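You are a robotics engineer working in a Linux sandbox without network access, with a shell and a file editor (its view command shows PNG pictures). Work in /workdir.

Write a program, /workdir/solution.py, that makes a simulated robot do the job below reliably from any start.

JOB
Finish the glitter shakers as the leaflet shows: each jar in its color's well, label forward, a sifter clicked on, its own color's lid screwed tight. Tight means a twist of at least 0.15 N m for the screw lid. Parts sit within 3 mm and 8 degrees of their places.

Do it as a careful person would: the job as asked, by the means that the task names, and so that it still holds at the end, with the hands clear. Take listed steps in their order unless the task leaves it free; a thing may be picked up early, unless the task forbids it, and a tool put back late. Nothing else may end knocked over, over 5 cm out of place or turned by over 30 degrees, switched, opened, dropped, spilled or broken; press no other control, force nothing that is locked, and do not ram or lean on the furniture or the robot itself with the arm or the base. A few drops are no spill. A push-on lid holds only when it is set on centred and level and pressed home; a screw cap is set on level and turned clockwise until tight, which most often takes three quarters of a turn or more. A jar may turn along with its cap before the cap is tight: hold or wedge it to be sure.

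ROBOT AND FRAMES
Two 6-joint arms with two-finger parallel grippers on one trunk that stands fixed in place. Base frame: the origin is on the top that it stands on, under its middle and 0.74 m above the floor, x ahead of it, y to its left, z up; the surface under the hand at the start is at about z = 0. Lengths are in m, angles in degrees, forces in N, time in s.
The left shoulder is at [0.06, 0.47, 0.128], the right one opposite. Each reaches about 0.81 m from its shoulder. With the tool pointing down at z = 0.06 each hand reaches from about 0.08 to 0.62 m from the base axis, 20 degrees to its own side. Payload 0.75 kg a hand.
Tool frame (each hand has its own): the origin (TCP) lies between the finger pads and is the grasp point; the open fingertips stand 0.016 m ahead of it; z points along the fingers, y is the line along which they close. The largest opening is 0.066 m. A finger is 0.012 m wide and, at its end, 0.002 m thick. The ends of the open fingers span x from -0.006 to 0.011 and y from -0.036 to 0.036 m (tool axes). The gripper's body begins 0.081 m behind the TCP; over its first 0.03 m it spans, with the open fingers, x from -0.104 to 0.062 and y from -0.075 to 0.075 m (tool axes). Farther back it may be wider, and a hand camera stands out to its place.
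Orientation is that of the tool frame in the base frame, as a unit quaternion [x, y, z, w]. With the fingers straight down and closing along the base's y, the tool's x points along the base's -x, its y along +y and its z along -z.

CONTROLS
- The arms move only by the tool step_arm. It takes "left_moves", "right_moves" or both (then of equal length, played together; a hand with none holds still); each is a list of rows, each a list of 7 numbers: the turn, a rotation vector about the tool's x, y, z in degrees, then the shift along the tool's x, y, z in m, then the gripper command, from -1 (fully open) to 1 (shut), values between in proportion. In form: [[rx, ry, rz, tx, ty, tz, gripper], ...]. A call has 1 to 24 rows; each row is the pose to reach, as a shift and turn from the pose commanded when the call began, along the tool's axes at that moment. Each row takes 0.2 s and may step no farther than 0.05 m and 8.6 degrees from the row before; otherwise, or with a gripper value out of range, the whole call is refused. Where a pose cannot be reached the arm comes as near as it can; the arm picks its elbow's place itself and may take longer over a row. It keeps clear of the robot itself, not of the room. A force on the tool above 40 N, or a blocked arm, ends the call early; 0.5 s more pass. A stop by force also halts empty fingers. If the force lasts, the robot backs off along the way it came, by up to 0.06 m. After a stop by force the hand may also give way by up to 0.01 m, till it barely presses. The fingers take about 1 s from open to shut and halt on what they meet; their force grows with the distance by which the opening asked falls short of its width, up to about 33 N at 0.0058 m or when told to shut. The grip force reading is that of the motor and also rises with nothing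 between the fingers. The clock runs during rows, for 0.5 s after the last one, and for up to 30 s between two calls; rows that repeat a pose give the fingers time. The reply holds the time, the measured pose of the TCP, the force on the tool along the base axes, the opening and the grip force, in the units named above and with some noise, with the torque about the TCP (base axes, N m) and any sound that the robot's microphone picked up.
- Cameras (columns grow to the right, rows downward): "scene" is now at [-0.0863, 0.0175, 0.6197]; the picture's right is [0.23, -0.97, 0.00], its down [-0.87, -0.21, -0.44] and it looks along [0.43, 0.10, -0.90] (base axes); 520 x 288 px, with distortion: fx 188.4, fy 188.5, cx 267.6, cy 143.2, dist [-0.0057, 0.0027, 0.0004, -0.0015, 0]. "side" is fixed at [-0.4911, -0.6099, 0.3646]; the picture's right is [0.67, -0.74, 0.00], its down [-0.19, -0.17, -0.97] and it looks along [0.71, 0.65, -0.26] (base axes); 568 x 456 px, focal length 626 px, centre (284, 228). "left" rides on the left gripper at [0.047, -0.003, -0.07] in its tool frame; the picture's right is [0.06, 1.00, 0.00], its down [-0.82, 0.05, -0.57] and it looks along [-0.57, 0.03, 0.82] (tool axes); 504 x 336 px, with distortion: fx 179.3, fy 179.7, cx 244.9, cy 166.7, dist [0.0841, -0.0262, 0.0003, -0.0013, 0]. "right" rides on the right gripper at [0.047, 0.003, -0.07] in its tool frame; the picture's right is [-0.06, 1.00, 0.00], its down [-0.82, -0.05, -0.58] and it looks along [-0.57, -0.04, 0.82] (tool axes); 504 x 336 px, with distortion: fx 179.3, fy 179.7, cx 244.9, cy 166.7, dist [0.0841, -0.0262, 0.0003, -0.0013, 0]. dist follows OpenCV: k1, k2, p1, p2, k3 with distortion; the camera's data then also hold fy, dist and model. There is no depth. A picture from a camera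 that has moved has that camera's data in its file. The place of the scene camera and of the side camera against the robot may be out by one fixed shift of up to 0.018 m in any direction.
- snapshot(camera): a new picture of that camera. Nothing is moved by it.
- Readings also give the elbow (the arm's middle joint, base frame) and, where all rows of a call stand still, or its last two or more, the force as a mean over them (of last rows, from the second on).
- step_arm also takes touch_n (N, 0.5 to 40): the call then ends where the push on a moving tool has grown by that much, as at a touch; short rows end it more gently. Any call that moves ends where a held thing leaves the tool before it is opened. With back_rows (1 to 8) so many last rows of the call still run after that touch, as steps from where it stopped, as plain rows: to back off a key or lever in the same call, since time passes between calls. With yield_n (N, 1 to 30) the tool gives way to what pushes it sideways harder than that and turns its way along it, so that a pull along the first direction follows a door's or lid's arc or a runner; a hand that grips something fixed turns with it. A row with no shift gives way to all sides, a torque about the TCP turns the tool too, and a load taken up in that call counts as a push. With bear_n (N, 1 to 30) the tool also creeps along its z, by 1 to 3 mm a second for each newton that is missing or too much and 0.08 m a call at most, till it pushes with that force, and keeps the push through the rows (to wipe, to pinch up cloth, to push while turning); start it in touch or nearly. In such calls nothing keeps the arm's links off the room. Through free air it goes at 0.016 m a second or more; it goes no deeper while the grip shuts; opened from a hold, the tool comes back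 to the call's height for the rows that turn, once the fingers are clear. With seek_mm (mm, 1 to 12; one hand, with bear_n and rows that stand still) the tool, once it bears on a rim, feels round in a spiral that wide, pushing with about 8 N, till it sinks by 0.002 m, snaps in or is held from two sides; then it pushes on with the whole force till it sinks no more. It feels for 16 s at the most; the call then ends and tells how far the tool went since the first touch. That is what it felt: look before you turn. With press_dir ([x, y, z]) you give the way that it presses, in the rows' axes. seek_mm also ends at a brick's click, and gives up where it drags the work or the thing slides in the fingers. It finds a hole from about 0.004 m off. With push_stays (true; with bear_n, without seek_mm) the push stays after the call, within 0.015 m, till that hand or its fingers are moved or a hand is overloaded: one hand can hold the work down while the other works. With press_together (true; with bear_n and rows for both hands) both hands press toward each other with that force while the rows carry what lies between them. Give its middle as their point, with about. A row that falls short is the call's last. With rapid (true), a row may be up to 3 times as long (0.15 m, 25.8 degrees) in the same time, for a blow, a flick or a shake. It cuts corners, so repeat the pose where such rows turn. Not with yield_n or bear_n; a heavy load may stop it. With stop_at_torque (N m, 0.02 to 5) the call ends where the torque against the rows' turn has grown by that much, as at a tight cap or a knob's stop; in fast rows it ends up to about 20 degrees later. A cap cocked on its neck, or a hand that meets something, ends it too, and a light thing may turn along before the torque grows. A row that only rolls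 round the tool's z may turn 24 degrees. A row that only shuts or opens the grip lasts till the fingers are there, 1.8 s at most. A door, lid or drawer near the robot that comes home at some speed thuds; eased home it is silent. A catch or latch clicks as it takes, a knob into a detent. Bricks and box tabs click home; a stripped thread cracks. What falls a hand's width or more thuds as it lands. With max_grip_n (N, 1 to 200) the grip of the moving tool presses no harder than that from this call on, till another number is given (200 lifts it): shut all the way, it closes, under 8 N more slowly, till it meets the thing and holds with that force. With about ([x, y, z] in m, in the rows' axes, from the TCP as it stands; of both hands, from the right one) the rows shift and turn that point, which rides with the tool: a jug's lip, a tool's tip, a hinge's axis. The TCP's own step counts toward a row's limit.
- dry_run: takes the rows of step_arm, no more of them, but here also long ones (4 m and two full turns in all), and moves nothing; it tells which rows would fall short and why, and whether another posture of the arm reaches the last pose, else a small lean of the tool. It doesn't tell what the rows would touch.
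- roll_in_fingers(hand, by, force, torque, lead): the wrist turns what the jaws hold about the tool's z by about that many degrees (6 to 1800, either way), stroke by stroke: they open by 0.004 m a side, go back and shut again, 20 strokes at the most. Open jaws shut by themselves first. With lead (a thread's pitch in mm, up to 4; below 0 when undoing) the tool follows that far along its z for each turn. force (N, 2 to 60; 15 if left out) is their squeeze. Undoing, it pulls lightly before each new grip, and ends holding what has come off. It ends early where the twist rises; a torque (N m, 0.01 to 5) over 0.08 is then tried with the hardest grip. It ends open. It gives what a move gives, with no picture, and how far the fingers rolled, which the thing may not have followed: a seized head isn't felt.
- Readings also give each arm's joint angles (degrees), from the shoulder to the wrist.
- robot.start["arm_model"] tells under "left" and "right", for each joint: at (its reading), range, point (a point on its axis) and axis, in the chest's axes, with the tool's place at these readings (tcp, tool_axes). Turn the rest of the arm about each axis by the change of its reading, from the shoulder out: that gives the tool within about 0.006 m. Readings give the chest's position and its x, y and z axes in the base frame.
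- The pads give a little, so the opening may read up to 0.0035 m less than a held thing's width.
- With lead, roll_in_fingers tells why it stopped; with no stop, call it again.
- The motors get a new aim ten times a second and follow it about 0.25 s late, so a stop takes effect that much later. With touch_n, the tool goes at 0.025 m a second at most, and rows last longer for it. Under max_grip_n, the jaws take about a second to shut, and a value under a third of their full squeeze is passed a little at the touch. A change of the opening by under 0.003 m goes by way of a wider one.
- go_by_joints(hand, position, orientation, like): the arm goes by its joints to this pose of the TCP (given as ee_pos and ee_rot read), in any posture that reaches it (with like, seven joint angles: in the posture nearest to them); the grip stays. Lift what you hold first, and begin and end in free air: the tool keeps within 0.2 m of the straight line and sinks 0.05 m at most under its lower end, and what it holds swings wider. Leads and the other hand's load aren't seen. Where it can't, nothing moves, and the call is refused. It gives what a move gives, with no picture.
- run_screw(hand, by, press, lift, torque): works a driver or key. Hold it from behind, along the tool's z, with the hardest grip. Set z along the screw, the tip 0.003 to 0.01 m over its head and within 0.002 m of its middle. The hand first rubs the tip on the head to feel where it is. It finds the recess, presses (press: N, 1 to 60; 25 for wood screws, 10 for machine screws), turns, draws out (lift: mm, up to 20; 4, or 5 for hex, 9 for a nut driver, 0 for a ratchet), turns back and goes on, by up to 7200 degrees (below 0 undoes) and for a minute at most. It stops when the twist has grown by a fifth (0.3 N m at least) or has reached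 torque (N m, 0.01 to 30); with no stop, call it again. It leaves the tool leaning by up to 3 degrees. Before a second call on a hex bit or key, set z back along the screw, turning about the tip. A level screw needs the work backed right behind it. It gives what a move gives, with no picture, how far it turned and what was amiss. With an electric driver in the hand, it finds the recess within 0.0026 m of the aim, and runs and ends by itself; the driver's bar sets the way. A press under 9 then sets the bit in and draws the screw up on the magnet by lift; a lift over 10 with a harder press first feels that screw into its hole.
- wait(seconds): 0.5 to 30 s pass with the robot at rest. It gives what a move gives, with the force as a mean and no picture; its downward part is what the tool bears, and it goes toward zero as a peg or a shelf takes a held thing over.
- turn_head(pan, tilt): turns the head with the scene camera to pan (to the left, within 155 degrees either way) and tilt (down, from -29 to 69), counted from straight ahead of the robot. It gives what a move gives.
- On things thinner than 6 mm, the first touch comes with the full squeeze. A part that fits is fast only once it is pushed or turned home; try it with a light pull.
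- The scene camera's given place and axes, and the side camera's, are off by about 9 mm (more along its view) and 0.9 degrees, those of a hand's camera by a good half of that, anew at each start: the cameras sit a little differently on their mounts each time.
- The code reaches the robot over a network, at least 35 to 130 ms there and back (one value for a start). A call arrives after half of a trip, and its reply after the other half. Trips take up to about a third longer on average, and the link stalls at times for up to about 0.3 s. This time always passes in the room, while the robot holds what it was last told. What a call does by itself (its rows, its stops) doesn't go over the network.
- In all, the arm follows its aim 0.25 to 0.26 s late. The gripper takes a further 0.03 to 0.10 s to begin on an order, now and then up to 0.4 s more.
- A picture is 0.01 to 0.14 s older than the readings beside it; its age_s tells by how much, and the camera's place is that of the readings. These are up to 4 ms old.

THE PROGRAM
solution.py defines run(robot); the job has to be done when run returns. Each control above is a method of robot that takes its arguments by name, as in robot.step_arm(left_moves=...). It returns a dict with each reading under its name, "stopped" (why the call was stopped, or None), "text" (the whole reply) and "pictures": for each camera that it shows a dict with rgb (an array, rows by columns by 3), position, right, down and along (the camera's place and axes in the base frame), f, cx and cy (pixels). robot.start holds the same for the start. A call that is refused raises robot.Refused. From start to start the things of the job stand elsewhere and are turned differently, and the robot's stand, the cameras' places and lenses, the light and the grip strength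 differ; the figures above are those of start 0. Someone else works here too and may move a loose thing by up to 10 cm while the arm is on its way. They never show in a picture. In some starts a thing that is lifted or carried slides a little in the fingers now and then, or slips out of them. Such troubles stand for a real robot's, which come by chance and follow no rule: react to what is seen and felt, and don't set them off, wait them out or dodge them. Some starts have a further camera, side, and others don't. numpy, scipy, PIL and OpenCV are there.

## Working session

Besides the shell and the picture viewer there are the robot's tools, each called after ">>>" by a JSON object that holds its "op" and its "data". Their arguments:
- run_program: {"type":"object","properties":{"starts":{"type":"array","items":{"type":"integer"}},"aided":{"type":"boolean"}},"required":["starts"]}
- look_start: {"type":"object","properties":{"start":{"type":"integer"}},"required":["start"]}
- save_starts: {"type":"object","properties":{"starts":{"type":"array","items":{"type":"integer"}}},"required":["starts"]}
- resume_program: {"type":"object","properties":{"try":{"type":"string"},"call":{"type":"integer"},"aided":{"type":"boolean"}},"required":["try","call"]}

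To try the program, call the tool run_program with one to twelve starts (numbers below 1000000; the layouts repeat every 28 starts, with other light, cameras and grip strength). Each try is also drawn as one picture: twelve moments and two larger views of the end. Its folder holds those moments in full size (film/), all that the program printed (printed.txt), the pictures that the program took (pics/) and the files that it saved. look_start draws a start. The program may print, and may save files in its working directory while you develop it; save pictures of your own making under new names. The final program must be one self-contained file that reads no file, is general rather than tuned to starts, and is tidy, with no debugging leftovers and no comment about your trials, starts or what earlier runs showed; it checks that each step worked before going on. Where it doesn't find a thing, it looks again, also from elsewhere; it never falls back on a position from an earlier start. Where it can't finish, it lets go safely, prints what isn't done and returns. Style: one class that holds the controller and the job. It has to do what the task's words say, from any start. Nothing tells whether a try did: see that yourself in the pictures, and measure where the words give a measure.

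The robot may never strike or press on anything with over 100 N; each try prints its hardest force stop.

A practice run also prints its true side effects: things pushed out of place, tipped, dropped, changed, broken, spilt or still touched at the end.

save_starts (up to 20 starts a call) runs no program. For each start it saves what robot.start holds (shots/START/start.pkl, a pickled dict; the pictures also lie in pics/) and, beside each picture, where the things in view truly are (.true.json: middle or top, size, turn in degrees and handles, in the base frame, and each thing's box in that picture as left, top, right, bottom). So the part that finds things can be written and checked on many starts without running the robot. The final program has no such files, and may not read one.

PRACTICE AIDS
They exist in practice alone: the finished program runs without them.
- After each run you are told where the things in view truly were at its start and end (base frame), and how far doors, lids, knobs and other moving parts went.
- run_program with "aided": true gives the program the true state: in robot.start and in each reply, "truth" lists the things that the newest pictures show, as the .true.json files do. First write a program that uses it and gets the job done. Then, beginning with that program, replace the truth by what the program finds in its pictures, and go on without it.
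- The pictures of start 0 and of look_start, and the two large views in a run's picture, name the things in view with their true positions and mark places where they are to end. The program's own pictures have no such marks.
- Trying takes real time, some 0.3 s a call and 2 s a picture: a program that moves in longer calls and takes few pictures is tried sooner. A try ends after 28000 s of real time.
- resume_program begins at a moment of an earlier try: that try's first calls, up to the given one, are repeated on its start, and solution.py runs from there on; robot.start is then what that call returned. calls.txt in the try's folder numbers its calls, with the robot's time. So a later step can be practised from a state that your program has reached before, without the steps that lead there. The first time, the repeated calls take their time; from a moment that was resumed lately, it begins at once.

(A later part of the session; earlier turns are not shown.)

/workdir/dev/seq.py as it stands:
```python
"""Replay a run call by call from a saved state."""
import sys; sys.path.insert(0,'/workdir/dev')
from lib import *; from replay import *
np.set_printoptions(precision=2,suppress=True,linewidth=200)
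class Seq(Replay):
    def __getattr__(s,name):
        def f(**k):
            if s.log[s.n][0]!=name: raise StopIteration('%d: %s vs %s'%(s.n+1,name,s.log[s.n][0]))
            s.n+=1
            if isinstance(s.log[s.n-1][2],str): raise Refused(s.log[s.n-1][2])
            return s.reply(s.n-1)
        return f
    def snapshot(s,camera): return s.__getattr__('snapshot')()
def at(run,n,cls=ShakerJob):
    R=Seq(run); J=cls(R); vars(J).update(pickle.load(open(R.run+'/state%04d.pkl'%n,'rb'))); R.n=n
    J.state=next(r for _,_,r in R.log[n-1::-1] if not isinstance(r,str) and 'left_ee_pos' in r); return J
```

```bash
cd /workdir && sed -n '1,42p' runs/023_start233/out.txt | cut -c1-260; cat > dev/t26.py <<'EOF'
from seq import *
import sys
R=Seq('023_start233')
last=None
for n,(name,args,r) in enumerate(R.log[:310]):
    if isinstance(r,str): continue
    T=r.get('truth') or []
    for t in T:
        if t['name']=='glitter jar' and abs(t['centre'][0]-.225)<.08 and abs(t['centre'][1]-.44)<.08:
            k=(tuple(t['centre']),t['tilt'])
            if k!=last: print(n+1,name,k, r.get('left_ee_pos'), [l for l in r['text'].splitlines() if 'heard' in l])
            last=k
EOF
cd dev; python3 t26.py; cat ../runs/023_start233/printed.txt | head -20
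```

```text
#138 174s survey [True, True] cad(245,133) tra(317,-186) tra(311,385) lea(569,101) jarwh(265,458) jargr(299,358) jarpu(436,303) sif(430,-208) sif(298,-120) lidgr(273,-183) lidpu(346,-193) sif(521,-254) sif(406,-33) lidwh(324,-27) lidpi(207,-346) jarpi(222,439)
#138 174s LABEL jarwh [ 0.08 -0.9  -0.79  0.  ]
#143 204s   locate jarwh True 0.86 [ 0.1   0.2  -0.39] z 3.4
#143 204s   label [ 0.53 -0.9  -0.79  0.  ]
#143 204s TAKE jargr left for 2 gap 58 h 54.0 pitch 0 [299.4  358.35   3.27]
#149 214s   locate jargr True 0.72 [-0.06 -1.14  0.4 ] z 3.7
#155 220s   lower [21.  1.] off [-1.21 -0.66  1.78] Fz 1.1 
#172 236s   shut True 40.3 gf 32
#173 237s DELIVER 2
#178 243s   load  [ 0.61 -0.05 -0.22]
#178 243s   locate cad True 0.98 [-0.05 -0.1   0.02] z 0.1
#193 257s   TRUE jar left off [-1.55  0.55] gap 4 tilt 0 yaw 1 load [ 0.61 -0.05 -0.22]
#194 258s   lower [-3.] off [-0.54  0.65 -2.15] Fz 1.1 
#195 259s   lower [-6.] off [-0.36  0.24 -4.84] Fz 0.2 
#199 262s   lower [-13. -21. -30.] off [ -0.79   0.08 -27.21] Fz 12.9 
#202 265s TAKE jarpu left for 3 gap 58 h 54.0 pitch 0 [435.66 302.86  -0.29]
#207 273s   locate jarpu True 0.74 [ 0.18  0.08 -0.35] z -0.6
#211 277s   lower [21.  1.] off [-0.67  0.13  1.98] Fz 1.1 
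#215 282s   shut True 40.3 gf 31
#216 282s DELIVER 3
#221 293s   load  [-0.66  0.09  0.15]
#221 293s   locate cad True 0.97 [-0.09 -0.31 -0.05] z 0.1
#231 302s   TRUE jar left off [0.06 0.98] gap 3 tilt 1 yaw -1 load [-0.66  0.09  0.15]
#232 303s   lower [-3.] off [ 0.24  0.34 -2.34] Fz 0.5 
#233 304s   lower [-6.] off [ 0.23  0.53 -5.61] Fz 0.7 
#237 307s   lower [-13. -21. -30.] off [  0.26   0.56 -26.95] Fz 13.4 
#240 310s TAKE jarwh left for 1 gap 58 h 54.0 pitch 0 [264.59 458.2    3.39]
#246 322s   locate jarwh True 0.65 [-0.28 -0.22  1.06] z 4.5
#246 322s   locate jarpi True 0.64 [ 3.48 -0.11  0.43] z 5.7
#251 327s   lower [21.  1.] off [-0.04 -0.02  1.68] Fz 1.2 
#255 331s   shut True 40.3 gf 32
#256 332s DELIVER 1
#261 343s   load  [-0.43 -0.05  5.22]
#261 343s   locate cad True 0.95 [-0.05 -0.04 -0.01] z 0.1
#274 356s   TRUE jar left off [-0.67  0.69] gap 4 tilt 2 yaw 0 load [-0.43 -0.05  5.22]
#275 356s   lower [-3.] off [ 0.58  0.7  -1.4 ] Fz 1.4 
#276 357s   lower [-6.] off [-0.41  0.23 -4.99] Fz 1.4 
#281 362s   lower [-13. -21. -30.] off [  0.79   0.7  -26.95] Fz 11.4 
#284 365s TAKE jarpi left for 0 gap 58 h 54.0 pitch 0 [225.36 439.25   5.88]
#290 376s   locate jarpi False 0.48 [0. 0. 0.] z 5.9
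Trying again, as the jar isn't where it was.
#290 376s TROUBLE the jar isn't where it was
1 go_by_joints ((0.222, 0.439, 0.053), 4) [0.3344, 0.1094, 0.2542] []
1 go_by_joints ((0.264, 0.458, 0.048), 0) [0.3344, 0.1094, 0.2542] []
2 step_arm ((0.222, 0.439, 0.053), 4) [0.2754, 0.7155, 0.2518] []
2 step_arm ((0.264, 0.458, 0.048), 0) [0.2754, 0.7155, 0.2518] []
3 step_arm ((0.222, 0.439, 0.053), 4) [0.1627, 0.7526, 0.2515] []
3 step_arm ((0.264, 0.458, 0.048), 0) [0.1627, 0.7526, 0.2515] []
4 go_by_joints ((0.222, 0.439, 0.053), 4) [0.1623, 0.7522, 0.2515] []
4 go_by_joints ((0.264, 0.458, 0.048), 0) [0.1623, 0.7522, 0.2515] []
5 step_arm ((0.222, 0.439, 0.053), 4) [0.1618, 0.7515, 0.2512] []
5 step_arm ((0.264, 0.458, 0.048), 0) [0.1618, 0.7515, 0.2512] []
6 turn_head ((0.222, 0.439, 0.053), 4) [0.1618, 0.7514, 0.2512] []
6 turn_head ((0.264, 0.458, 0.048), 0) [0.1618, 0.7514, 0.2512] []
7 snapshot ((0.222, 0.439, 0.053), 4) None []
7 snapshot ((0.264, 0.458, 0.048), 0) None []
8 step_arm ((0.222, 0.439, 0.053), 4) [0.3823, 0.5736, 0.2195] []
8 step_arm ((0.264, 0.458, 0.048), 0) [0.3823, 0.5736, 0.2195] []
9 wait ((0.222, 0.439, 0.053), 4) [0.3826, 0.574, 0.219] []
9 wait ((0.264, 0.458, 0.048), 0) [0.3826, 0.574, 0.219] []
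10 wait ((0.222, 0.439, 0.053), 4) [0.3828, 0.574, 0.2191] []
10 wait ((0.264, 0.458, 0.048), 0) [0.3828, 0.574, 0.2191] []
11 snapshot ((0.222, 0.439, 0.053), 4) None []
11 snapshot ((0.264, 0.458, 0.048), 0) None []
12 step_arm ((0.222, 0.439, 0.053), 4) [0.3124, 0.5379, 0.222] []
12 step_arm ((0.264, 0.458, 0.048), 0) [0.3124, 0.5379, 0.222] []
13 wait ((0.222, 0.439, 0.053), 4) [0.3113, 0.5378, 0.2216] []
13 wait ((0.264, 0.458, 0.048), 0) [0.3113, 0.5378, 0.2216] []
14 wait ((0.222, 0.439, 0.053), 4) [0.3111, 0.5377, 0.2215] []
14 wait ((0.264, 0.458, 0.048), 0) [0.3111, 0.5377, 0.2215] []
15 snapshot ((0.222, 0.439, 0.053), 4) None []
15 snapshot ((0.264, 0.458, 0.048), 0) None []
16 step_arm ((0.222, 0.439, 0.053), 4) [0.4379, 0.4704, 0.2194] []
16 step_arm ((0.264, 0.458, 0.048), 0) [0.4379, 0.4704, 0.2194] []
17 wait ((0.222, 0.439, 0.053), 4) [0.4388, 0.4704, 0.2197] []
17 wait ((0.264, 0.458, 0.048), 0) [0.4388, 0.4704, 0.2197] []
18 wait ((0.222, 0.439, 0.053), 4) [0.439, 0.4704, 0.2198] []
18 wait ((0.264, 0.458, 0.048), 0) [0.439, 0.4704, 0.2198] []
19 snapshot ((0.222, 0.439, 0.053), 4) None []
19 snapshot ((0.264, 0.458, 0.048), 0) None []
20 step_arm ((0.222, 0.439, 0.053), 4) [0.4002, 0.4528, 0.2211] []
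20 step_arm ((0.264, 0.458, 0.048), 0) [0.4002, 0.4528, 0.2211] []
21 wait ((0.222, 0.439, 0.053), 4) [0.3999, 0.4528, 0.2208] []
21 wait ((0.264, 0.458, 0.048), 0) [0.3999, 0.4528, 0.2208] []
22 wait ((0.222, 0.439, 0.053), 4) [0.3997, 0.4528, 0.2208] []
22 wait ((0.264, 0.458, 0.048), 0) [0.3997, 0.4528, 0.2208] []
23 snapshot ((0.222, 0.439, 0.053), 4) None []
23 snapshot ((0.264, 0.458, 0.048), 0) None []
24 step_arm ((0.222, 0.439, 0.053), 4) [0.3675, 0.326, 0.2208] []
24 step_arm ((0.264, 0.458, 0.048), 0) [0.3675, 0.326, 0.2208] []
25 wait ((0.222, 0.439, 0.053), 4) [0.3676, 0.326, 0.221] []
25 wait ((0.264, 0.458, 0.048), 0) [0.3676, 0.326, 0.221] []
26 snapshot ((0.222, 0.439, 0.053), 4) None []
26 snapshot ((0.264, 0.458, 0.048), 0) None []
27 step_arm ((0.222, 0.439, 0.053), 4) [0.2789, 0.2104, 0.2199] []
27 step_arm ((0.264, 0.458, 0.048), 0) [0.2789, 0.2104, 0.2199] []
28 wait ((0.222, 0.439, 0.053), 4) [0.2788, 0.2105, 0.2197] []
28 wait ((0.264, 0.458, 0.048), 0) [0.2788, 0.2105, 0.2197] []
29 snapshot ((0.222, 0.439, 0.053), 4) None []
29 snapshot ((0.264, 0.458, 0.048), 0) None []
30 step_arm ((0.222, 0.439, 0.053), 4) [0.1645, 0.1465, 0.2188] []
30 step_arm ((0.264, 0.458, 0.048), 0) [0.1645, 0.1465, 0.2188] []
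31 wait ((0.222, 0.439, 0.053), 4) [0.1645, 0.1465, 0.2187] []
31 wait ((0.264, 0.458, 0.048), 0) [0.1645, 0.1465, 0.2187] []
32 snapshot ((0.222, 0.439, 0.053), 4) None []
32 snapshot ((0.264, 0.458, 0.048), 0) None []
33 step_arm ((0.222, 0.439, 0.053), 4) [0.0604, 0.2706, 0.2205] []
33 step_arm ((0.264, 0.458, 0.048), 0) [0.0604, 0.2706, 0.2205] []
34 wait ((0.222, 0.439, 0.053), 4) [0.0603, 0.2716, 0.2204] []
34 wait ((0.264, 0.458, 0.048), 0) [0.0603, 0.2716, 0.2204] []
35 wait ((0.222, 0.439, 0.053), 4) [0.0602, 0.2718, 0.2203] []
35 wait ((0.264, 0.458, 0.048), 0) [0.0602, 0.2718, 0.2203] []
36 snapshot ((0.222, 0.439, 0.053), 4) None []
36 snapshot ((0.264, 0.458, 0.048), 0) None []
37 step_arm ((0.222, 0.439, 0.053), 4) [0.1521, 0.1018, 0.2191] []
37 step_arm ((0.264, 0.458, 0.048), 0) [0.1521, 0.1018, 0.2191] []
38 wait ((0.222, 0.439, 0.053), 4) [0.152, 0.1012, 0.2199] []
38 wait ((0.264, 0.458, 0.048), 0) [0.152, 0.1012, 0.2199] []
39 wait ((0.222, 0.439, 0.053), 4) [0.152, 0.1011, 0.22] []
39 wait ((0.264, 0.458, 0.048), 0) [0.152, 0.1011, 0.22] []
40 snapshot ((0.222, 0.439, 0.053), 4) None []
40 snapshot ((0.264, 0.458, 0.048), 0) None []
41 step_arm ((0.222, 0.439, 0.053), 4) [0.0081, 0.2785, 0.2214] []
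41 step_arm ((0.264, 0.458, 0.048), 0) [0.0081, 0.2785, 0.2214] []
42 wait ((0.222, 0.439, 0.053), 4) [0.0082, 0.279, 0.2211] []
42 wait ((0.264, 0.458, 0.048), 0) [0.0082, 0.279, 0.2211] []
43 wait ((0.222, 0.439, 0.053), 4) [0.0082, 0.2791, 0.2213] []
43 wait ((0.264, 0.458, 0.048), 0) [0.0082, 0.2791, 0.2213] []
44 snapshot ((0.222, 0.439, 0.053), 4) None []
44 snapshot ((0.264, 0.458, 0.048), 0) None []
45 step_arm ((0.222, 0.439, 0.053), 4) [-0.0685, 0.2454, 0.2203] []
45 step_arm ((0.264, 0.458, 0.048), 0) [-0.0685, 0.2454, 0.2203] []
46 wait ((0.222, 0.439, 0.053), 4) [-0.069, 0.2449, 0.2204] []
46 wait ((0.264, 0.458, 0.048), 0) [-0.069, 0.2449, 0.2204] []
47 wait ((0.222, 0.439, 0.053), 4) [-0.0692, 0.2447, 0.2206] []
47 wait ((0.264, 0.458, 0.048), 0) [-0.0692, 0.2447, 0.2206] []
48 snapshot ((0.222, 0.439, 0.053), 4) None []
48 snapshot ((0.264, 0.458, 0.048), 0) None []
49 step_arm ((0.222, 0.439, 0.053), 4) [0.1215, 0.1267, 0.2197] []
49 step_arm ((0.264, 0.458, 0.048), 0) [0.1215, 0.1267, 0.2197] []
50 wait ((0.222, 0.439, 0.053), 4) [0.1215, 0.1263, 0.2201] []
50 wait ((0.264, 0.458, 0.048), 0) [0.1215, 0.1263, 0.2201] []
51 wait ((0.222, 0.439, 0.053), 4) [0.1214, 0.1262, 0.2202] []
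51 wait ((0.264, 0.458, 0.048), 0) [0.1214, 0.1262, 0.2202] []
52 snapshot ((0.222, 0.439, 0.053), 4) None []
52 snapshot ((0.264, 0.458, 0.048), 0) None []
53 step_arm ((0.222, 0.439, 0.053), 4) [0.2693, 0.1778, 0.2179] []
53 step_arm ((0.264, 0.458, 0.048), 0) [0.2693, 0.1778, 0.2179] []
54 wait ((0.222, 0.439, 0.053), 4) [0.2693, 0.1776, 0.2181] []
54 wait ((0.264, 0.458, 0.048), 0) [0.2693, 0.1776, 0.2181] []
55 snapshot ((0.222, 0.439, 0.053), 4) None []
55 snapshot ((0.264, 0.458, 0.048), 0) None []
56 step_arm ((0.222, 0.439, 0.053), 4) [0.3371, 0.1417, 0.2189] []
56 step_arm ((0.264, 0.458, 0.048), 0) [0.3371, 0.1417, 0.2189] []
57 wait ((0.222, 0.439, 0.053), 4) [0.3374, 0.1413, 0.2189] []
57 wait ((0.264, 0.458, 0.048), 0) [0.3374, 0.1413, 0.2189] []
58 wait ((0.222, 0.439, 0.053), 4) [0.3375, 0.1412, 0.219] []
58 wait ((0.264, 0.458, 0.048), 0) [0.3375, 0.1412, 0.219] []
59 snapshot ((0.222, 0.439, 0.053), 4) None []
59 snapshot ((0.264, 0.458, 0.048), 0) None []
60 step_arm ((0.222, 0.439, 0.053), 4) [0.4757, 0.2312, 0.2194] []
60 step_arm ((0.264, 0.458, 0.048), 0) [0.4757, 0.2312, 0.2194] []
61 wait ((0.222, 0.439, 0.053), 4) [0.4759, 0.2311, 0.2196] []
61 wait ((0.264, 0.458, 0.048), 0) [0.4759, 0.2311, 0.2196] []
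62 snapshot ((0.222, 0.439, 0.053), 4) None []
62 snapshot ((0.264, 0.458, 0.048), 0) None []
63 step_arm ((0.222, 0.439, 0.053), 4) [0.3716, 0.2893, 0.2222] []
63 step_arm ((0.264, 0.458, 0.048), 0) [0.3716, 0.2893, 0.2222] []
64 wait ((0.222, 0.439, 0.053), 4) [0.371, 0.2898, 0.2212] []
64 wait ((0.264, 0.458, 0.048), 0) [0.371, 0.2898, 0.2212] []
65 wait ((0.222, 0.439, 0.053), 4) [0.3709, 0.2898, 0.2212] []
65 wait ((0.264, 0.458, 0.048), 0) [0.3709, 0.2898, 0.2212] []
66 snapshot ((0.222, 0.439, 0.053), 4) None []
66 snapshot ((0.264, 0.458, 0.048), 0) None []
67 step_arm ((0.222, 0.439, 0.053), 4) [0.4582, 0.3096, 0.2192] []
67 step_arm ((0.264, 0.458, 0.048), 0) [0.4582, 0.3096, 0.2192] []
68 wait ((0.222, 0.439, 0.053), 4) [0.4583, 0.3096, 0.2192] []
68 wait ((0.264, 0.458, 0.048), 0) [0.4583, 0.3096, 0.2192] []
69 snapshot ((0.222, 0.439, 0.053), 4) None []
69 snapshot ((0.264, 0.458, 0.048), 0) None []
70 step_arm ((0.222, 0.439, 0.053), 4) [0.4192, 0.4389, 0.2208] []
70 step_arm ((0.264, 0.458, 0.048), 0) [0.4192, 0.4389, 0.2208] []
71 wait ((0.222, 0.439, 0.053), 4) [0.4189, 0.4389, 0.2207] []
71 wait ((0.264, 0.458, 0.048), 0) [0.4189, 0.4389, 0.2207] []
72 snapshot ((0.222, 0.439, 0.053), 4) None []
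72 snapshot ((0.264, 0.458, 0.048), 0) None []
73 step_arm ((0.222, 0.439, 0.053), 4) [0.1579, 0.756, 0.2534] []
73 step_arm ((0.264, 0.458, 0.048), 0) [0.1579, 0.756, 0.2534] []
74 step_arm ((0.222, 0.439, 0.053), 4) [0.1573, 0.755, 0.2531] []
74 step_arm ((0.264, 0.458, 0.048), 0) [0.1573, 0.755, 0.2531] []
75 wait ((0.222, 0.439, 0.053), 4) [0.157, 0.755, 0.253] []
75 wait ((0.264, 0.458, 0.048), 0) [0.157, 0.755, 0.253] []
76 wait ((0.222, 0.439, 0.053), 4) [0.1569, 0.7549, 0.253] []
76 wait ((0.264, 0.458, 0.048), 0) [0.1569, 0.7549, 0.253] []
77 snapshot ((0.222, 0.439, 0.053), 4) None []
77 snapshot ((0.264, 0.458, 0.048), 0) None []
78 step_arm ((0.222, 0.439, 0.053), 4) [0.1566, 0.7547, 0.2529] []
78 step_arm ((0.264, 0.458, 0.048), 0) [0.1566, 0.7547, 0.2529] []
79 wait ((0.222, 0.439, 0.053), 4) [0.1566, 0.7547, 0.2529] []
79 wait ((0.264, 0.458, 0.048), 0) [0.1566, 0.7547, 0.2529] []
80 wait ((0.222, 0.439, 0.053), 4) [0.1565, 0.7546, 0.2529] []
80 wait ((0.264, 0.458, 0.048), 0) [0.1565, 0.7546, 0.2529] []
81 wait ((0.222, 0.439, 0.053), 4) [0.1565, 0.7545, 0.2529] []
81 wait ((0.264, 0.458, 0.048), 0) [0.1565, 0.7545, 0.2529] []
82 snapshot ((0.222, 0.439, 0.053), 4) None []
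82 snapshot ((0.264, 0.458, 0.048), 0) None []
83 step_arm ((0.222, 0.439, 0.053), 4) [0.1564, 0.7545, 0.253] []
83 step_arm ((0.264, 0.458, 0.048), 0) [0.1564, 0.7545, 0.253] []
84 wait ((0.222, 0.439, 0.053), 4) [0.1564, 0.7544, 0.253] []
84 wait ((0.264, 0.458, 0.048), 0) [0.1564, 0.7544, 0.253] []
85 wait ((0.222, 0.439, 0.053), 4) [0.1563, 0.7544, 0.253] []
85 wait ((0.264, 0.458, 0.048), 0) [0.1563, 0.7544, 0.253] []
86 snapshot ((0.222, 0.439, 0.053), 4) None []
86 snapshot ((0.264, 0.458, 0.048), 0) None []
87 step_arm ((0.222, 0.439, 0.053), 4) [0.1563, 0.7543, 0.253] []
87 step_arm ((0.264, 0.458, 0.048), 0) [0.1563, 0.7543, 0.253] []
88 wait ((0.222, 0.439, 0.053), 4) [0.1563, 0.7542, 0.253] []
88 wait ((0.264, 0.458, 0.048), 0) [0.1563, 0.7542, 0.253] []
89 snapshot ((0.222, 0.439, 0.053), 4) None []
89 snapshot ((0.264, 0.458, 0.048), 0) None []
90 step_arm ((0.222, 0.439, 0.053), 4) [0.1562, 0.7542, 0.2531] []
90 step_arm ((0.264, 0.458, 0.048), 0) [0.1562, 0.7542, 0.2531] []
91 wait ((0.222, 0.439, 0.053), 4) [0.1562, 0.7542, 0.2531] []
91 wait ((0.264, 0.458, 0.048), 0) [0.1562, 0.7542, 0.2531] []
92 snapshot ((0.222, 0.439, 0.053), 4) None []
92 snapshot ((0.264, 0.458, 0.048), 0) None []
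93 step_arm ((0.222, 0.439, 0.053), 4) [0.1563, 0.7542, 0.2531] []
93 step_arm ((0.264, 0.458, 0.048), 0) [0.1563, 0.7542, 0.2531] []
94 wait ((0.222, 0.439, 0.053), 4) [0.1562, 0.7542, 0.2532] []
94 wait ((0.264, 0.458, 0.048), 0) [0.1562, 0.7542, 0.2532] []
95 snapshot ((0.222, 0.439, 0.053), 4) None []
95 snapshot ((0.264, 0.458, 0.048), 0) None []
96 step_arm ((0.222, 0.439, 0.053), 4) [0.1562, 0.7541, 0.2532] []
96 step_arm ((0.264, 0.458, 0.048), 0) [0.1562, 0.7541, 0.2532] []
97 wait ((0.222, 0.439, 0.053), 4) [0.1562, 0.7541, 0.2532] []
97 wait ((0.264, 0.458, 0.048), 0) [0.1562, 0.7541, 0.2532] []
98 snapshot ((0.222, 0.439, 0.053), 4) None []
98 snapshot ((0.264, 0.458, 0.048), 0) None []
99 step_arm ((0.222, 0.439, 0.053), 4) [0.1562, 0.754, 0.2533] []
99 step_arm ((0.264, 0.458, 0.048), 0) [0.1562, 0.754, 0.2533] []
100 wait ((0.222, 0.439, 0.053), 4) [0.1562, 0.754, 0.2533] []
100 wait ((0.264, 0.458, 0.048), 0) [0.1562, 0.754, 0.2533] []
101 wait ((0.222, 0.439, 0.053), 4) [0.1561, 0.754, 0.2533] []
101 wait ((0.264, 0.458, 0.048), 0) [0.1561, 0.754, 0.2533] []
102 snapshot ((0.222, 0.439, 0.053), 4) None []
102 snapshot ((0.264, 0.458, 0.048), 0) None []
103 step_arm ((0.222, 0.439, 0.053), 4) [0.1561, 0.7539, 0.2535] []
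103 step_arm ((0.264, 0.458, 0.048), 0) [0.1561, 0.7539, 0.2535] []
104 wait ((0.222, 0.439, 0.053), 4) [0.1561, 0.7539, 0.2535] []
104 wait ((0.264, 0.458, 0.048), 0) [0.1561, 0.7539, 0.2535] []
< truncated lines 251-331 >
...((0.222, 0.439, 0.053), 4) [0.2991, 0.3563, 0.1304] []
145 step_arm ((0.264, 0.458, 0.048), 0) [0.2991, 0.3563, 0.1304] []
146 step_arm ((0.222, 0.439, 0.053), 4) [0.3005, 0.3554, 0.1223] []
146 step_arm ((0.264, 0.458, 0.048), 0) [0.3005, 0.3554, 0.1223] []
147 wait ((0.222, 0.439, 0.053), 4) [0.3001, 0.355, 0.1218] []
147 wait ((0.264, 0.458, 0.048), 0) [0.3001, 0.355, 0.1218] []
148 wait ((0.222, 0.439, 0.053), 4) [0.2999, 0.355, 0.1216] []
148 wait ((0.264, 0.458, 0.048), 0) [0.2999, 0.355, 0.1216] []
149 snapshot ((0.222, 0.439, 0.053), 4) None []
149 snapshot ((0.264, 0.458, 0.048), 0) None []
150 go_by_joints ((0.222, 0.439, 0.053), 4) [0.3005, 0.3545, 0.1106] []
150 go_by_joints ((0.264, 0.458, 0.048), 0) [0.3005, 0.3545, 0.1106] []
151 wait ((0.222, 0.439, 0.053), 4) [0.3003, 0.3546, 0.1102] []
151 wait ((0.264, 0.458, 0.048), 0) [0.3003, 0.3546, 0.1102] []
152 wait ((0.222, 0.439, 0.053), 4) [0.3004, 0.3547, 0.1098] []
152 wait ((0.264, 0.458, 0.048), 0) [0.3004, 0.3547, 0.1098] []
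153 wait ((0.222, 0.439, 0.053), 4) [0.3003, 0.3548, 0.1096] []
153 wait ((0.264, 0.458, 0.048), 0) [0.3003, 0.3548, 0.1096] []
154 go_by_joints ((0.222, 0.439, 0.053), 4) [0.3017, 0.3548, 0.084] []
154 go_by_joints ((0.264, 0.458, 0.048), 0) [0.3017, 0.3548, 0.084] []
155 go_by_joints ((0.222, 0.439, 0.053), 4) [0.301, 0.3532, 0.0636] []
155 go_by_joints ((0.264, 0.458, 0.048), 0) [0.301, 0.3532, 0.0636] []
156 go_by_joints ((0.222, 0.439, 0.053), 4) [0.3002, 0.3537, 0.0621] []
156 go_by_joints ((0.264, 0.458, 0.048), 0) [0.3002, 0.3537, 0.0621] []
157 wait ((0.222, 0.439, 0.053), 4) [0.3003, 0.3542, 0.0619] []
157 wait ((0.264, 0.458, 0.048), 0) [0.3003, 0.3542, 0.0619] []
158 wait ((0.222, 0.439, 0.053), 4) [0.3002, 0.3543, 0.0618] []
158 wait ((0.264, 0.458, 0.048), 0) [0.3002, 0.3543, 0.0618] []
159 go_by_joints ((0.222, 0.439, 0.053), 4) [0.301, 0.355, 0.061] []
159 go_by_joints ((0.264, 0.458, 0.048), 0) [0.301, 0.355, 0.061] []
160 wait ((0.222, 0.439, 0.053), 4) [0.3013, 0.3549, 0.0612] []
160 wait ((0.264, 0.458, 0.048), 0) [0.3013, 0.3549, 0.0612] []
161 go_by_joints ((0.222, 0.439, 0.053), 4) [0.3015, 0.3545, 0.0615] []
161 go_by_joints ((0.264, 0.458, 0.048), 0) [0.3015, 0.3545, 0.0615] []
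162 wait ((0.222, 0.439, 0.053), 4) [0.3014, 0.3543, 0.0619] []
162 wait ((0.264, 0.458, 0.048), 0) [0.3014, 0.3543, 0.0619] []
163 wait ((0.222, 0.439, 0.053), 4) [0.3019, 0.3546, 0.0622] []
163 wait ((0.264, 0.458, 0.048), 0) [0.3019, 0.3546, 0.0622] []
164 wait ((0.222, 0.439, 0.053), 4) [0.3021, 0.3548, 0.0625] []
164 wait ((0.264, 0.458, 0.048), 0) [0.3021, 0.3548, 0.0625] []
165 wait ((0.222, 0.439, 0.053), 4) [0.3023, 0.3547, 0.0627] []
165 wait ((0.264, 0.458, 0.048), 0) [0.3023, 0.3547, 0.0627] []
166 go_by_joints ((0.222, 0.439, 0.053), 4) [0.3018, 0.3538, 0.0628] []
166 go_by_joints ((0.264, 0.458, 0.048), 0) [0.3018, 0.3538, 0.0628] []
167 wait ((0.222, 0.439, 0.053), 4) [0.3015, 0.354, 0.0625] []
167 wait ((0.264, 0.458, 0.048), 0) [0.3015, 0.354, 0.0625] []
168 wait ((0.222, 0.439, 0.053), 4) [0.3013, 0.3541, 0.0625] []
168 wait ((0.264, 0.458, 0.048), 0) [0.3013, 0.3541, 0.0625] []
169 go_by_joints ((0.222, 0.439, 0.053), 4) [0.3007, 0.355, 0.0622] []
169 go_by_joints ((0.264, 0.458, 0.048), 0) [0.3007, 0.355, 0.0622] []
170 wait ((0.222, 0.439, 0.053), 4) [0.3008, 0.3549, 0.0622] []
170 wait ((0.264, 0.458, 0.048), 0) [0.3008, 0.3549, 0.0622] []
171 go_by_joints ((0.222, 0.439, 0.053), 4) [0.3005, 0.355, 0.0622] []
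171 go_by_joints ((0.264, 0.458, 0.048), 0) [0.3005, 0.355, 0.0622] []
172 step_arm ((0.222, 0.439, 0.053), 4) [0.3006, 0.3551, 0.0623] []
172 step_arm ((0.264, 0.458, 0.048), 0) [0.3006, 0.3551, 0.0623] []
173 step_arm ((0.222, 0.439, 0.053), 4) [0.2997, 0.3564, 0.0775] []
173 step_arm ((0.264, 0.458, 0.048), 0) [0.2997, 0.3564, 0.0775] []
174 step_arm ((0.222, 0.439, 0.053), 4) [0.1971, 0.1157, 0.168] []
174 step_arm ((0.264, 0.458, 0.048), 0) [0.1971, 0.1157, 0.168] []
175 wait ((0.222, 0.439, 0.053), 4) [0.1972, 0.1157, 0.1684] []
175 wait ((0.264, 0.458, 0.048), 0) [0.1972, 0.1157, 0.1684] []
176 wait ((0.222, 0.439, 0.053), 4) [0.1973, 0.1153, 0.1686] []
176 wait ((0.264, 0.458, 0.048), 0) [0.1973, 0.1153, 0.1686] []
177 wait ((0.222, 0.439, 0.053), 4) [0.1973, 0.1152, 0.1687] []
177 wait ((0.264, 0.458, 0.048), 0) [0.1973, 0.1152, 0.1687] []
178 snapshot ((0.222, 0.439, 0.053), 4) None []
178 snapshot ((0.264, 0.458, 0.048), 0) None []
179 step_arm ((0.222, 0.439, 0.053), 4) [0.2099, 0.1424, 0.1156] []
179 step_arm ((0.264, 0.458, 0.048), 0) [0.2099, 0.1424, 0.1156] []
180 go_by_joints ((0.222, 0.439, 0.053), 4) [0.2108, 0.1423, 0.1087] []
180 go_by_joints ((0.264, 0.458, 0.048), 0) [0.2108, 0.1423, 0.1087] []
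181 wait ((0.222, 0.439, 0.053), 4) [0.2109, 0.1425, 0.1082] []
181 wait ((0.264, 0.458, 0.048), 0) [0.2109, 0.1425, 0.1082] []
182 wait ((0.222, 0.439, 0.053), 4) [0.2109, 0.1424, 0.108] []
182 wait ((0.264, 0.458, 0.048), 0) [0.2109, 0.1424, 0.108] []
183 go_by_joints ((0.222, 0.439, 0.053), 4) [0.2109, 0.1418, 0.1029] []
183 go_by_joints ((0.264, 0.458, 0.048), 0) [0.2109, 0.1418, 0.1029] []
184 wait ((0.222, 0.439, 0.053), 4) [0.2108, 0.1419, 0.1027] []
184 wait ((0.264, 0.458, 0.048), 0) [0.2108, 0.1419, 0.1027] []
185 go_by_joints ((0.222, 0.439, 0.053), 4) [0.2101, 0.1429, 0.1015] []
185 go_by_joints ((0.264, 0.458, 0.048), 0) [0.2101, 0.1429, 0.1015] []
186 wait ((0.222, 0.439, 0.053), 4) [0.2097, 0.1429, 0.1012] []
186 wait ((0.264, 0.458, 0.048), 0) [0.2097, 0.1429, 0.1012] []
187 wait ((0.222, 0.439, 0.053), 4) [0.2096, 0.143, 0.101] []
187 wait ((0.264, 0.458, 0.048), 0) [0.2096, 0.143, 0.101] []
188 go_by_joints ((0.222, 0.439, 0.053), 4) [0.2096, 0.142, 0.101] []
188 go_by_joints ((0.264, 0.458, 0.048), 0) [0.2096, 0.142, 0.101] []
189 wait ((0.222, 0.439, 0.053), 4) [0.2097, 0.1417, 0.1011] []
189 wait ((0.264, 0.458, 0.048), 0) [0.2097, 0.1417, 0.1011] []
190 go_by_joints ((0.222, 0.439, 0.053), 4) [0.2107, 0.142, 0.101] []
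190 go_by_joints ((0.264, 0.458, 0.048), 0) [0.2107, 0.142, 0.101] []
191 wait ((0.222, 0.439, 0.053), 4) [0.2108, 0.1418, 0.1011] []
191 wait ((0.264, 0.458, 0.048), 0) [0.2108, 0.1418, 0.1011] []
192 go_by_joints ((0.222, 0.439, 0.053), 4) [0.2101, 0.1413, 0.1012] []
192 go_by_joints ((0.264, 0.458, 0.048), 0) [0.2101, 0.1413, 0.1012] []
193 wait ((0.222, 0.439, 0.053), 4) [0.2099, 0.1412, 0.1012] []
193 wait ((0.264, 0.458, 0.048), 0) [0.2099, 0.1412, 0.1012] []
194 go_by_joints ((0.222, 0.439, 0.053), 4) [0.2105, 0.1414, 0.0946] []
194 go_by_joints ((0.264, 0.458, 0.048), 0) [0.2105, 0.1414, 0.0946] []
195 go_by_joints ((0.222, 0.439, 0.053), 4) [0.2102, 0.1417, 0.0919] []
195 go_by_joints ((0.264, 0.458, 0.048), 0) [0.2102, 0.1417, 0.0919] []
196 go_by_joints ((0.222, 0.439, 0.053), 4) [0.2101, 0.142, 0.0845] []
196 go_by_joints ((0.264, 0.458, 0.048), 0) [0.2101, 0.142, 0.0845] []
197 go_by_joints ((0.222, 0.439, 0.053), 4) [0.2099, 0.1414, 0.0768] []
197 go_by_joints ((0.264, 0.458, 0.048), 0) [0.2099, 0.1414, 0.0768] []
198 go_by_joints ((0.222, 0.439, 0.053), 4) [0.2098, 0.1412, 0.0695] []
198 go_by_joints ((0.264, 0.458, 0.048), 0) [0.2098, 0.1412, 0.0695] []
199 wait ((0.222, 0.439, 0.053), 4) [0.2098, 0.1412, 0.0694] []
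199 wait ((0.264, 0.458, 0.048), 0) [0.2098, 0.1412, 0.0694] []
200 go_by_joints ((0.222, 0.439, 0.053), 4) [0.2099, 0.1412, 0.0695] []
200 go_by_joints ((0.264, 0.458, 0.048), 0) [0.2099, 0.1412, 0.0695] []
201 step_arm ((0.222, 0.439, 0.053), 4) [0.2099, 0.1412, 0.0696] []
201 step_arm ((0.264, 0.458, 0.048), 0) [0.2099, 0.1412, 0.0696] []
202 step_arm ((0.222, 0.439, 0.053), 4) [0.2101, 0.1417, 0.1285] []
202 step_arm ((0.264, 0.458, 0.048), 0) [0.2101, 0.1417, 0.1285] []
203 step_arm ((0.222, 0.439, 0.053), 4) [0.2094, 0.1414, 0.1293] []
203 step_arm ((0.264, 0.458, 0.048), 0) [0.2094, 0.1414, 0.1293] []
204 step_arm ((0.222, 0.439, 0.053), 4) [0.4366, 0.302, 0.1201] []
204 step_arm ((0.264, 0.458, 0.048), 0) [0.4366, 0.302, 0.1201] []
205 wait ((0.222, 0.439, 0.053), 4) [0.4366, 0.302, 0.1193] []
205 wait ((0.264, 0.458, 0.048), 0) [0.4366, 0.302, 0.1193] []
206 wait ((0.222, 0.439, 0.053), 4) [0.4365, 0.302, 0.119] []
206 wait ((0.264, 0.458, 0.048), 0) [0.4365, 0.302, 0.119] []
207 snapshot ((0.222, 0.439, 0.053), 4) None []
207 snapshot ((0.264, 0.458, 0.048), 0) None []
208 go_by_joints ((0.222, 0.439, 0.053), 4) [0.4383, 0.3017, 0.107] []
208 go_by_joints ((0.264, 0.458, 0.048), 0) [0.4383, 0.3017, 0.107] []
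209 wait ((0.222, 0.439, 0.053), 4) [0.4383, 0.3018, 0.1067] []
209 wait ((0.264, 0.458, 0.048), 0) [0.4383, 0.3018, 0.1067] []
210 go_by_joints ((0.222, 0.439, 0.053), 4) [0.4383, 0.3011, 0.0795] []
210 go_by_joints ((0.264, 0.458, 0.048), 0) [0.4383, 0.3011, 0.0795] []
211 go_by_joints ((0.222, 0.439, 0.053), 4) [0.4386, 0.3012, 0.0596] []
211 go_by_joints ((0.264, 0.458, 0.048), 0) [0.4386, 0.3012, 0.0596] []
212 go_by_joints ((0.222, 0.439, 0.053), 4) [0.4379, 0.3012, 0.0584] []
212 go_by_joints ((0.264, 0.458, 0.048), 0) [0.4379, 0.3012, 0.0584] []
213 wait ((0.222, 0.439, 0.053), 4) [0.4377, 0.3013, 0.0581] []
213 wait ((0.264, 0.458, 0.048), 0) [0.4377, 0.3013, 0.0581] []
214 go_by_joints ((0.222, 0.439, 0.053), 4) [0.4372, 0.3014, 0.0579] []
214 go_by_joints ((0.264, 0.458, 0.048), 0) [0.4372, 0.3014, 0.0579] []
215 step_arm ((0.222, 0.439, 0.053), 4) [0.437, 0.3018, 0.058] []
215 step_arm ((0.264, 0.458, 0.048), 0) [0.437, 0.3018, 0.058] []
216 step_arm ((0.222, 0.44, 0.053), 5) [0.4357, 0.3025, 0.0715] []
216 step_arm ((0.264, 0.458, 0.048), 0) [0.4357, 0.3025, 0.0715] []
217 step_arm ((0.222, 0.44, 0.053), 5) [0.217, 0.1823, 0.2013] []
217 step_arm ((0.264, 0.458, 0.048), 0) [0.217, 0.1823, 0.2013] []
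218 step_arm ((0.222, 0.44, 0.053), 5) [0.1149, 0.1858, 0.1729] []
218 step_arm ((0.264, 0.458, 0.048), 0) [0.1149, 0.1858, 0.1729] []
219 wait ((0.222, 0.44, 0.053), 5) [0.1152, 0.186, 0.1717] []
219 wait ((0.264, 0.458, 0.048), 0) [0.1152, 0.186, 0.1717] []
220 wait ((0.222, 0.44, 0.053), 5) [0.1151, 0.1861, 0.1715] []
220 wait ((0.264, 0.458, 0.048), 0) [0.1151, 0.1861, 0.1715] []
221 snapshot ((0.222, 0.44, 0.053), 5) None []
221 snapshot ((0.264, 0.458, 0.048), 0) None []
222 step_arm ((0.222, 0.44, 0.053), 5) [0.1449, 0.1735, 0.1165] []
222 step_arm ((0.264, 0.458, 0.048), 0) [0.1449, 0.1735, 0.1165] []
223 go_by_joints ((0.222, 0.44, 0.053), 5) [0.1455, 0.173, 0.1087] []
223 go_by_joints ((0.264, 0.458, 0.048), 0) [0.1455, 0.173, 0.1087] []
224 wait ((0.222, 0.44, 0.053), 5) [0.1455, 0.1732, 0.1084] []
224 wait ((0.264, 0.458, 0.048), 0) [0.1455, 0.1732, 0.1084] []
225 go_by_joints ((0.222, 0.44, 0.053), 5) [0.1431, 0.1722, 0.1029] []
225 go_by_joints ((0.264, 0.458, 0.048), 0) [0.1431, 0.1722, 0.1029] []
226 wait ((0.222, 0.44, 0.053), 5) [0.1431, 0.1725, 0.1018] []
226 wait ((0.264, 0.458, 0.048), 0) [0.1431, 0.1725, 0.1018] []
227 wait ((0.222, 0.44, 0.053), 5) [0.143, 0.1726, 0.1016] []
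227 wait ((0.264, 0.458, 0.048), 0) [0.143, 0.1726, 0.1016] []
228 go_by_joints ((0.222, 0.44, 0.053), 5) [0.1432, 0.1726, 0.1014] []
228 go_by_joints ((0.264, 0.458, 0.048), 0) [0.1432, 0.1726, 0.1014] []
229 wait ((0.222, 0.44, 0.053), 5) [0.1432, 0.1726, 0.1014] []
229 wait ((0.264, 0.458, 0.048), 0) [0.1432, 0.1726, 0.1014] []
230 go_by_joints ((0.222, 0.44, 0.053), 5) [0.1442, 0.1731, 0.1013] []
230 go_by_joints ((0.264, 0.458, 0.048), 0) [0.1442, 0.1731, 0.1013] []
231 wait ((0.222, 0.44, 0.053), 5) [0.1442, 0.1731, 0.1014] []
231 wait ((0.264, 0.458, 0.048), 0) [0.1442, 0.1731, 0.1014] []
232 go_by_joints ((0.222, 0.44, 0.053), 5) [0.1441, 0.1724, 0.0948] []
232 go_by_joints ((0.264, 0.458, 0.048), 0) [0.1441, 0.1724, 0.0948] []
233 go_by_joints ((0.222, 0.44, 0.053), 5) [0.144, 0.1722, 0.0915] []
233 go_by_joints ((0.264, 0.458, 0.048), 0) [0.144, 0.1722, 0.0915] []
234 go_by_joints ((0.222, 0.44, 0.053), 5) [0.1441, 0.1723, 0.0843] []
234 go_by_joints ((0.264, 0.458, 0.048), 0) [0.1441, 0.1723, 0.0843] []
235 go_by_joints ((0.222, 0.44, 0.053), 5) [0.1437, 0.1725, 0.0763] []
235 go_by_joints ((0.264, 0.458, 0.048), 0) [0.1437, 0.1725, 0.0763] []
236 go_by_joints ((0.222, 0.44, 0.053), 5) [0.1439, 0.172, 0.0701] []
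236 go_by_joints ((0.264, 0.458, 0.048), 0) [0.1439, 0.172, 0.0701] []
237 wait ((0.222, 0.44, 0.053), 5) [0.1439, 0.172, 0.07] []
237 wait ((0.264, 0.458, 0.048), 0) [0.1439, 0.172, 0.07] []
238 go_by_joints ((0.222, 0.44, 0.053), 5) [0.144, 0.172, 0.0701] []
238 go_by_joints ((0.264, 0.458, 0.048), 0) [0.144, 0.172, 0.0701] []
239 step_arm ((0.222, 0.44, 0.053), 5) [0.1437, 0.1719, 0.0702] []
239 step_arm ((0.264, 0.458, 0.048), 0) [0.1437, 0.1719, 0.0702] []
240 step_arm ((0.222, 0.44, 0.053), 5) [0.1447, 0.1725, 0.1313] []
240 step_arm ((0.264, 0.458, 0.048), 0) [0.1447, 0.1725, 0.1313] []
241 step_arm ((0.222, 0.44, 0.053), 5) [0.145, 0.1725, 0.1321] []
241 step_arm ((0.264, 0.458, 0.048), 0) [0.145, 0.1725, 0.1321] []
242 step_arm ((0.222, 0.44, 0.053), 5) [0.2767, 0.377, 0.1631] []
242 step_arm ((0.264, 0.458, 0.048), 0) [0.2767, 0.377, 0.1631] []
243 step_arm ((0.222, 0.44, 0.053), 5) [0.2671, 0.4584, 0.1242] []
243 step_arm ((0.264, 0.458, 0.048), 0) [0.2671, 0.4584, 0.1242] []
244 wait ((0.222, 0.44, 0.053), 5) [0.2671, 0.4584, 0.1238] []
244 wait ((0.264, 0.458, 0.048), 0) [0.2671, 0.4584, 0.1238] []
245 wait ((0.222, 0.44, 0.053), 5) [0.2669, 0.4584, 0.1237] []
245 wait ((0.264, 0.458, 0.048), 0) [0.2669, 0.4584, 0.1237] []
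246 snapshot ((0.222, 0.44, 0.053), 5) None []
246 snapshot ((0.264, 0.458, 0.048), 0) None []
247 go_by_joints ((0.222, 0.44, 0.053), 5) [0.2667, 0.4586, 0.1128] []
247 go_by_joints ((0.264, 0.458, 0.048), 0) [0.2667, 0.4586, 0.1128] []
248 wait ((0.222, 0.44, 0.053), 5) [0.2669, 0.459, 0.1118] []
248 wait ((0.264, 0.458, 0.048), 0) [0.2669, 0.459, 0.1118] []
249 wait ((0.222, 0.44, 0.053), 5) [0.2667, 0.459, 0.1116] []
249 wait ((0.264, 0.458, 0.048), 0) [0.2667, 0.459, 0.1116] []
250 go_by_joints ((0.222, 0.44, 0.053), 5) [0.2664, 0.4592, 0.0851] []
250 go_by_joints ((0.264, 0.458, 0.048), 0) [0.2664, 0.4592, 0.0851] []
251 go_by_joints ((0.222, 0.44, 0.053), 5) [0.2667, 0.4591, 0.0646] []
251 go_by_joints ((0.264, 0.458, 0.048), 0) [0.2667, 0.4591, 0.0646] []
252 go_by_joints ((0.222, 0.44, 0.053), 5) [0.267, 0.4592, 0.0636] []
252 go_by_joints ((0.264, 0.458, 0.048), 0) [0.267, 0.4592, 0.0636] []
253 wait ((0.222, 0.44, 0.053), 5) [0.2669, 0.4592, 0.0634] []
253 wait ((0.264, 0.458, 0.048), 0) [0.2669, 0.4592, 0.0634] []
254 go_by_joints ((0.222, 0.44, 0.053), 5) [0.2662, 0.4592, 0.0631] []
254 go_by_joints ((0.264, 0.458, 0.048), 0) [0.2662, 0.4592, 0.0631] []
255 step_arm ((0.222, 0.44, 0.053), 5) [0.2662, 0.4592, 0.0632] []
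255 step_arm ((0.264, 0.458, 0.048), 0) [0.2662, 0.4592, 0.0632] []
256 step_arm ((0.221, 0.44, 0.053), 3) [0.2649, 0.4599, 0.0778] []
256 step_arm ((0.263, 0.459, 0.062), 0) [0.2649, 0.4599, 0.0778] []
257 step_arm ((0.265, 0.441, 0.025), 90) [0.3077, 0.2718, 0.1998] []
12 home; #290 the jar isn't where it was
```

```bash
cd /workdir && cat > dev/t27.py <<'EOF'
from seq import *
import sys
run,a,b=sys.argv[1],int(sys.argv[2]),int(sys.argv[3])
R=Seq(run)
for n,(name,args,r) in list(enumerate(R.log))[a-1:b]:
    if isinstance(r,str): print(n+1,name,'REFUSED',r[:200]); continue
    h=args.get('hand') or ('left' if 'left_moves' in args else 'right' if 'right_moves' in args else sys.argv[4])
    print(n+1,name,h,args.get('position') and np.array(args['position'])*1e3, '->', np.array(r.get(h+'_ee_pos',[0]))*1e3, r.get(h+'_wrist_force'), 't',r.get('time'), [l[:200] for l in r['text'].splitlines() if any(w in l for w in('heard','reach','short','stopped','clear'))])
EOF
cd dev; python3 t27.py 023_start227 669 682 left; python3 t27.py 023_start230 236 241 left;  python3 t27.py 023_start230 970 976 left
```

```text
669 step_arm left None -> [325.9 176.2 143.8] [1.3, 0.2, -1.4] t 819.3 []
670 step_arm left None -> [ 105.1 -108.3   62.7] [-1.2, 1.1, 0.7] t 823.1 []
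671 wait left None -> [ 105.3 -108.    60.4] [-0.6, 4.2, 0.0] t 824.2 []
672 wait left None -> [ 105.3 -108.    60.3] [-0.6, 2.0, 0.4] t 825.2 []
673 snapshot left None -> [0.] None t None []
674 go_by_joints left [ 108.91 -110.91   77.5 ] -> [ 107.7 -107.5   52.2] [-0.1, -7.0, -0.1] t 826.4 []
675 wait left None -> [ 107.5 -107.5   52.9] [0.4, -7.8, -0.1] t 827.5 []
676 wait left None -> [ 107.6 -107.5   53.1] [0.7, -6.9, -0.4] t 828.5 []
677 go_by_joints left [ 109.06 -112.26   60.93] -> [ 107.7 -108.8   42.1] [0.1, -5.3, 0.0] t 829.3 []
678 wait left None -> [ 107.5 -108.8   40.1] [0.4, -6.9, 1.6] t 830.4 []
679 wait left None -> [ 107.5 -108.8   40.3] [0.9, -5.3, -0.4] t 831.5 []
680 wait left None -> [ 107.5 -108.8   40.5] [1.1, -5.4, -0.1] t 833.0 []
681 go_by_joints left [ 108.4  -111.87   56.88] -> [ 108.2 -107.2   34.9] [-0.1, -4.8, 0.1] t 833.8 []
682 step_arm left None -> [ 107.7 -108.    40.2] [0.1, 3.1, -0.9] t 834.5 []
236 wait left None -> [320.6   6.3  98.8] [-1.7, 2.3, 0.2] t 311.9 []
237 go_by_joints left [319.99   4.92  96.53] -> [320.9   6.3  92.2] [-0.7, 2.2, 1.5] t 312.6 []
238 go_by_joints left [320.39   4.22 109.44] -> [320.8   7.   89.8] [2.3, -2.0, -1.0] t 313.4 []
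239 go_by_joints left [321.69   4.6  104.13] -> [321.7   7.1  85.7] [2.5, -3.8, -0.5] t 314.3 []
240 wait left None -> [321.7   7.1  85.7] [2.3, -4.1, 0.6] t 315.4 []
241 wait left None -> [321.6   7.1  85.9] [2.0, -3.9, -0.6] t 316.9 []
970 wait left None -> [314.3  77.4 123.2] [0.0, 0.3, 0.5] t 1264.1 []
971 wait left None -> [314.2  77.5 122.9] [1.2, -0.6, 1.2] t 1265.2 []
972 go_by_joints left [314.46  75.46 118.51] -> [314.7  77.1 115.4] [0.7, 0.2, 0.2] t 1266.0 []
973 go_by_joints left [314.56  75.31 129.71] -> [314.5  77.2 113.2] [2.3, -3.5, 0.1] t 1266.8 []
974 go_by_joints left [316.47  76.35 126.44] -> [314.7  76.9 112. ] [2.9, -2.6, -0.3] t 1267.5 []
975 wait left None -> [314.7  76.9 111.9] [2.1, -2.1, 0.2] t 1268.6 []
976 wait left None -> [314.7  77.  112.1] [0.2, -2.8, 0.5] t 1270.2 []
```

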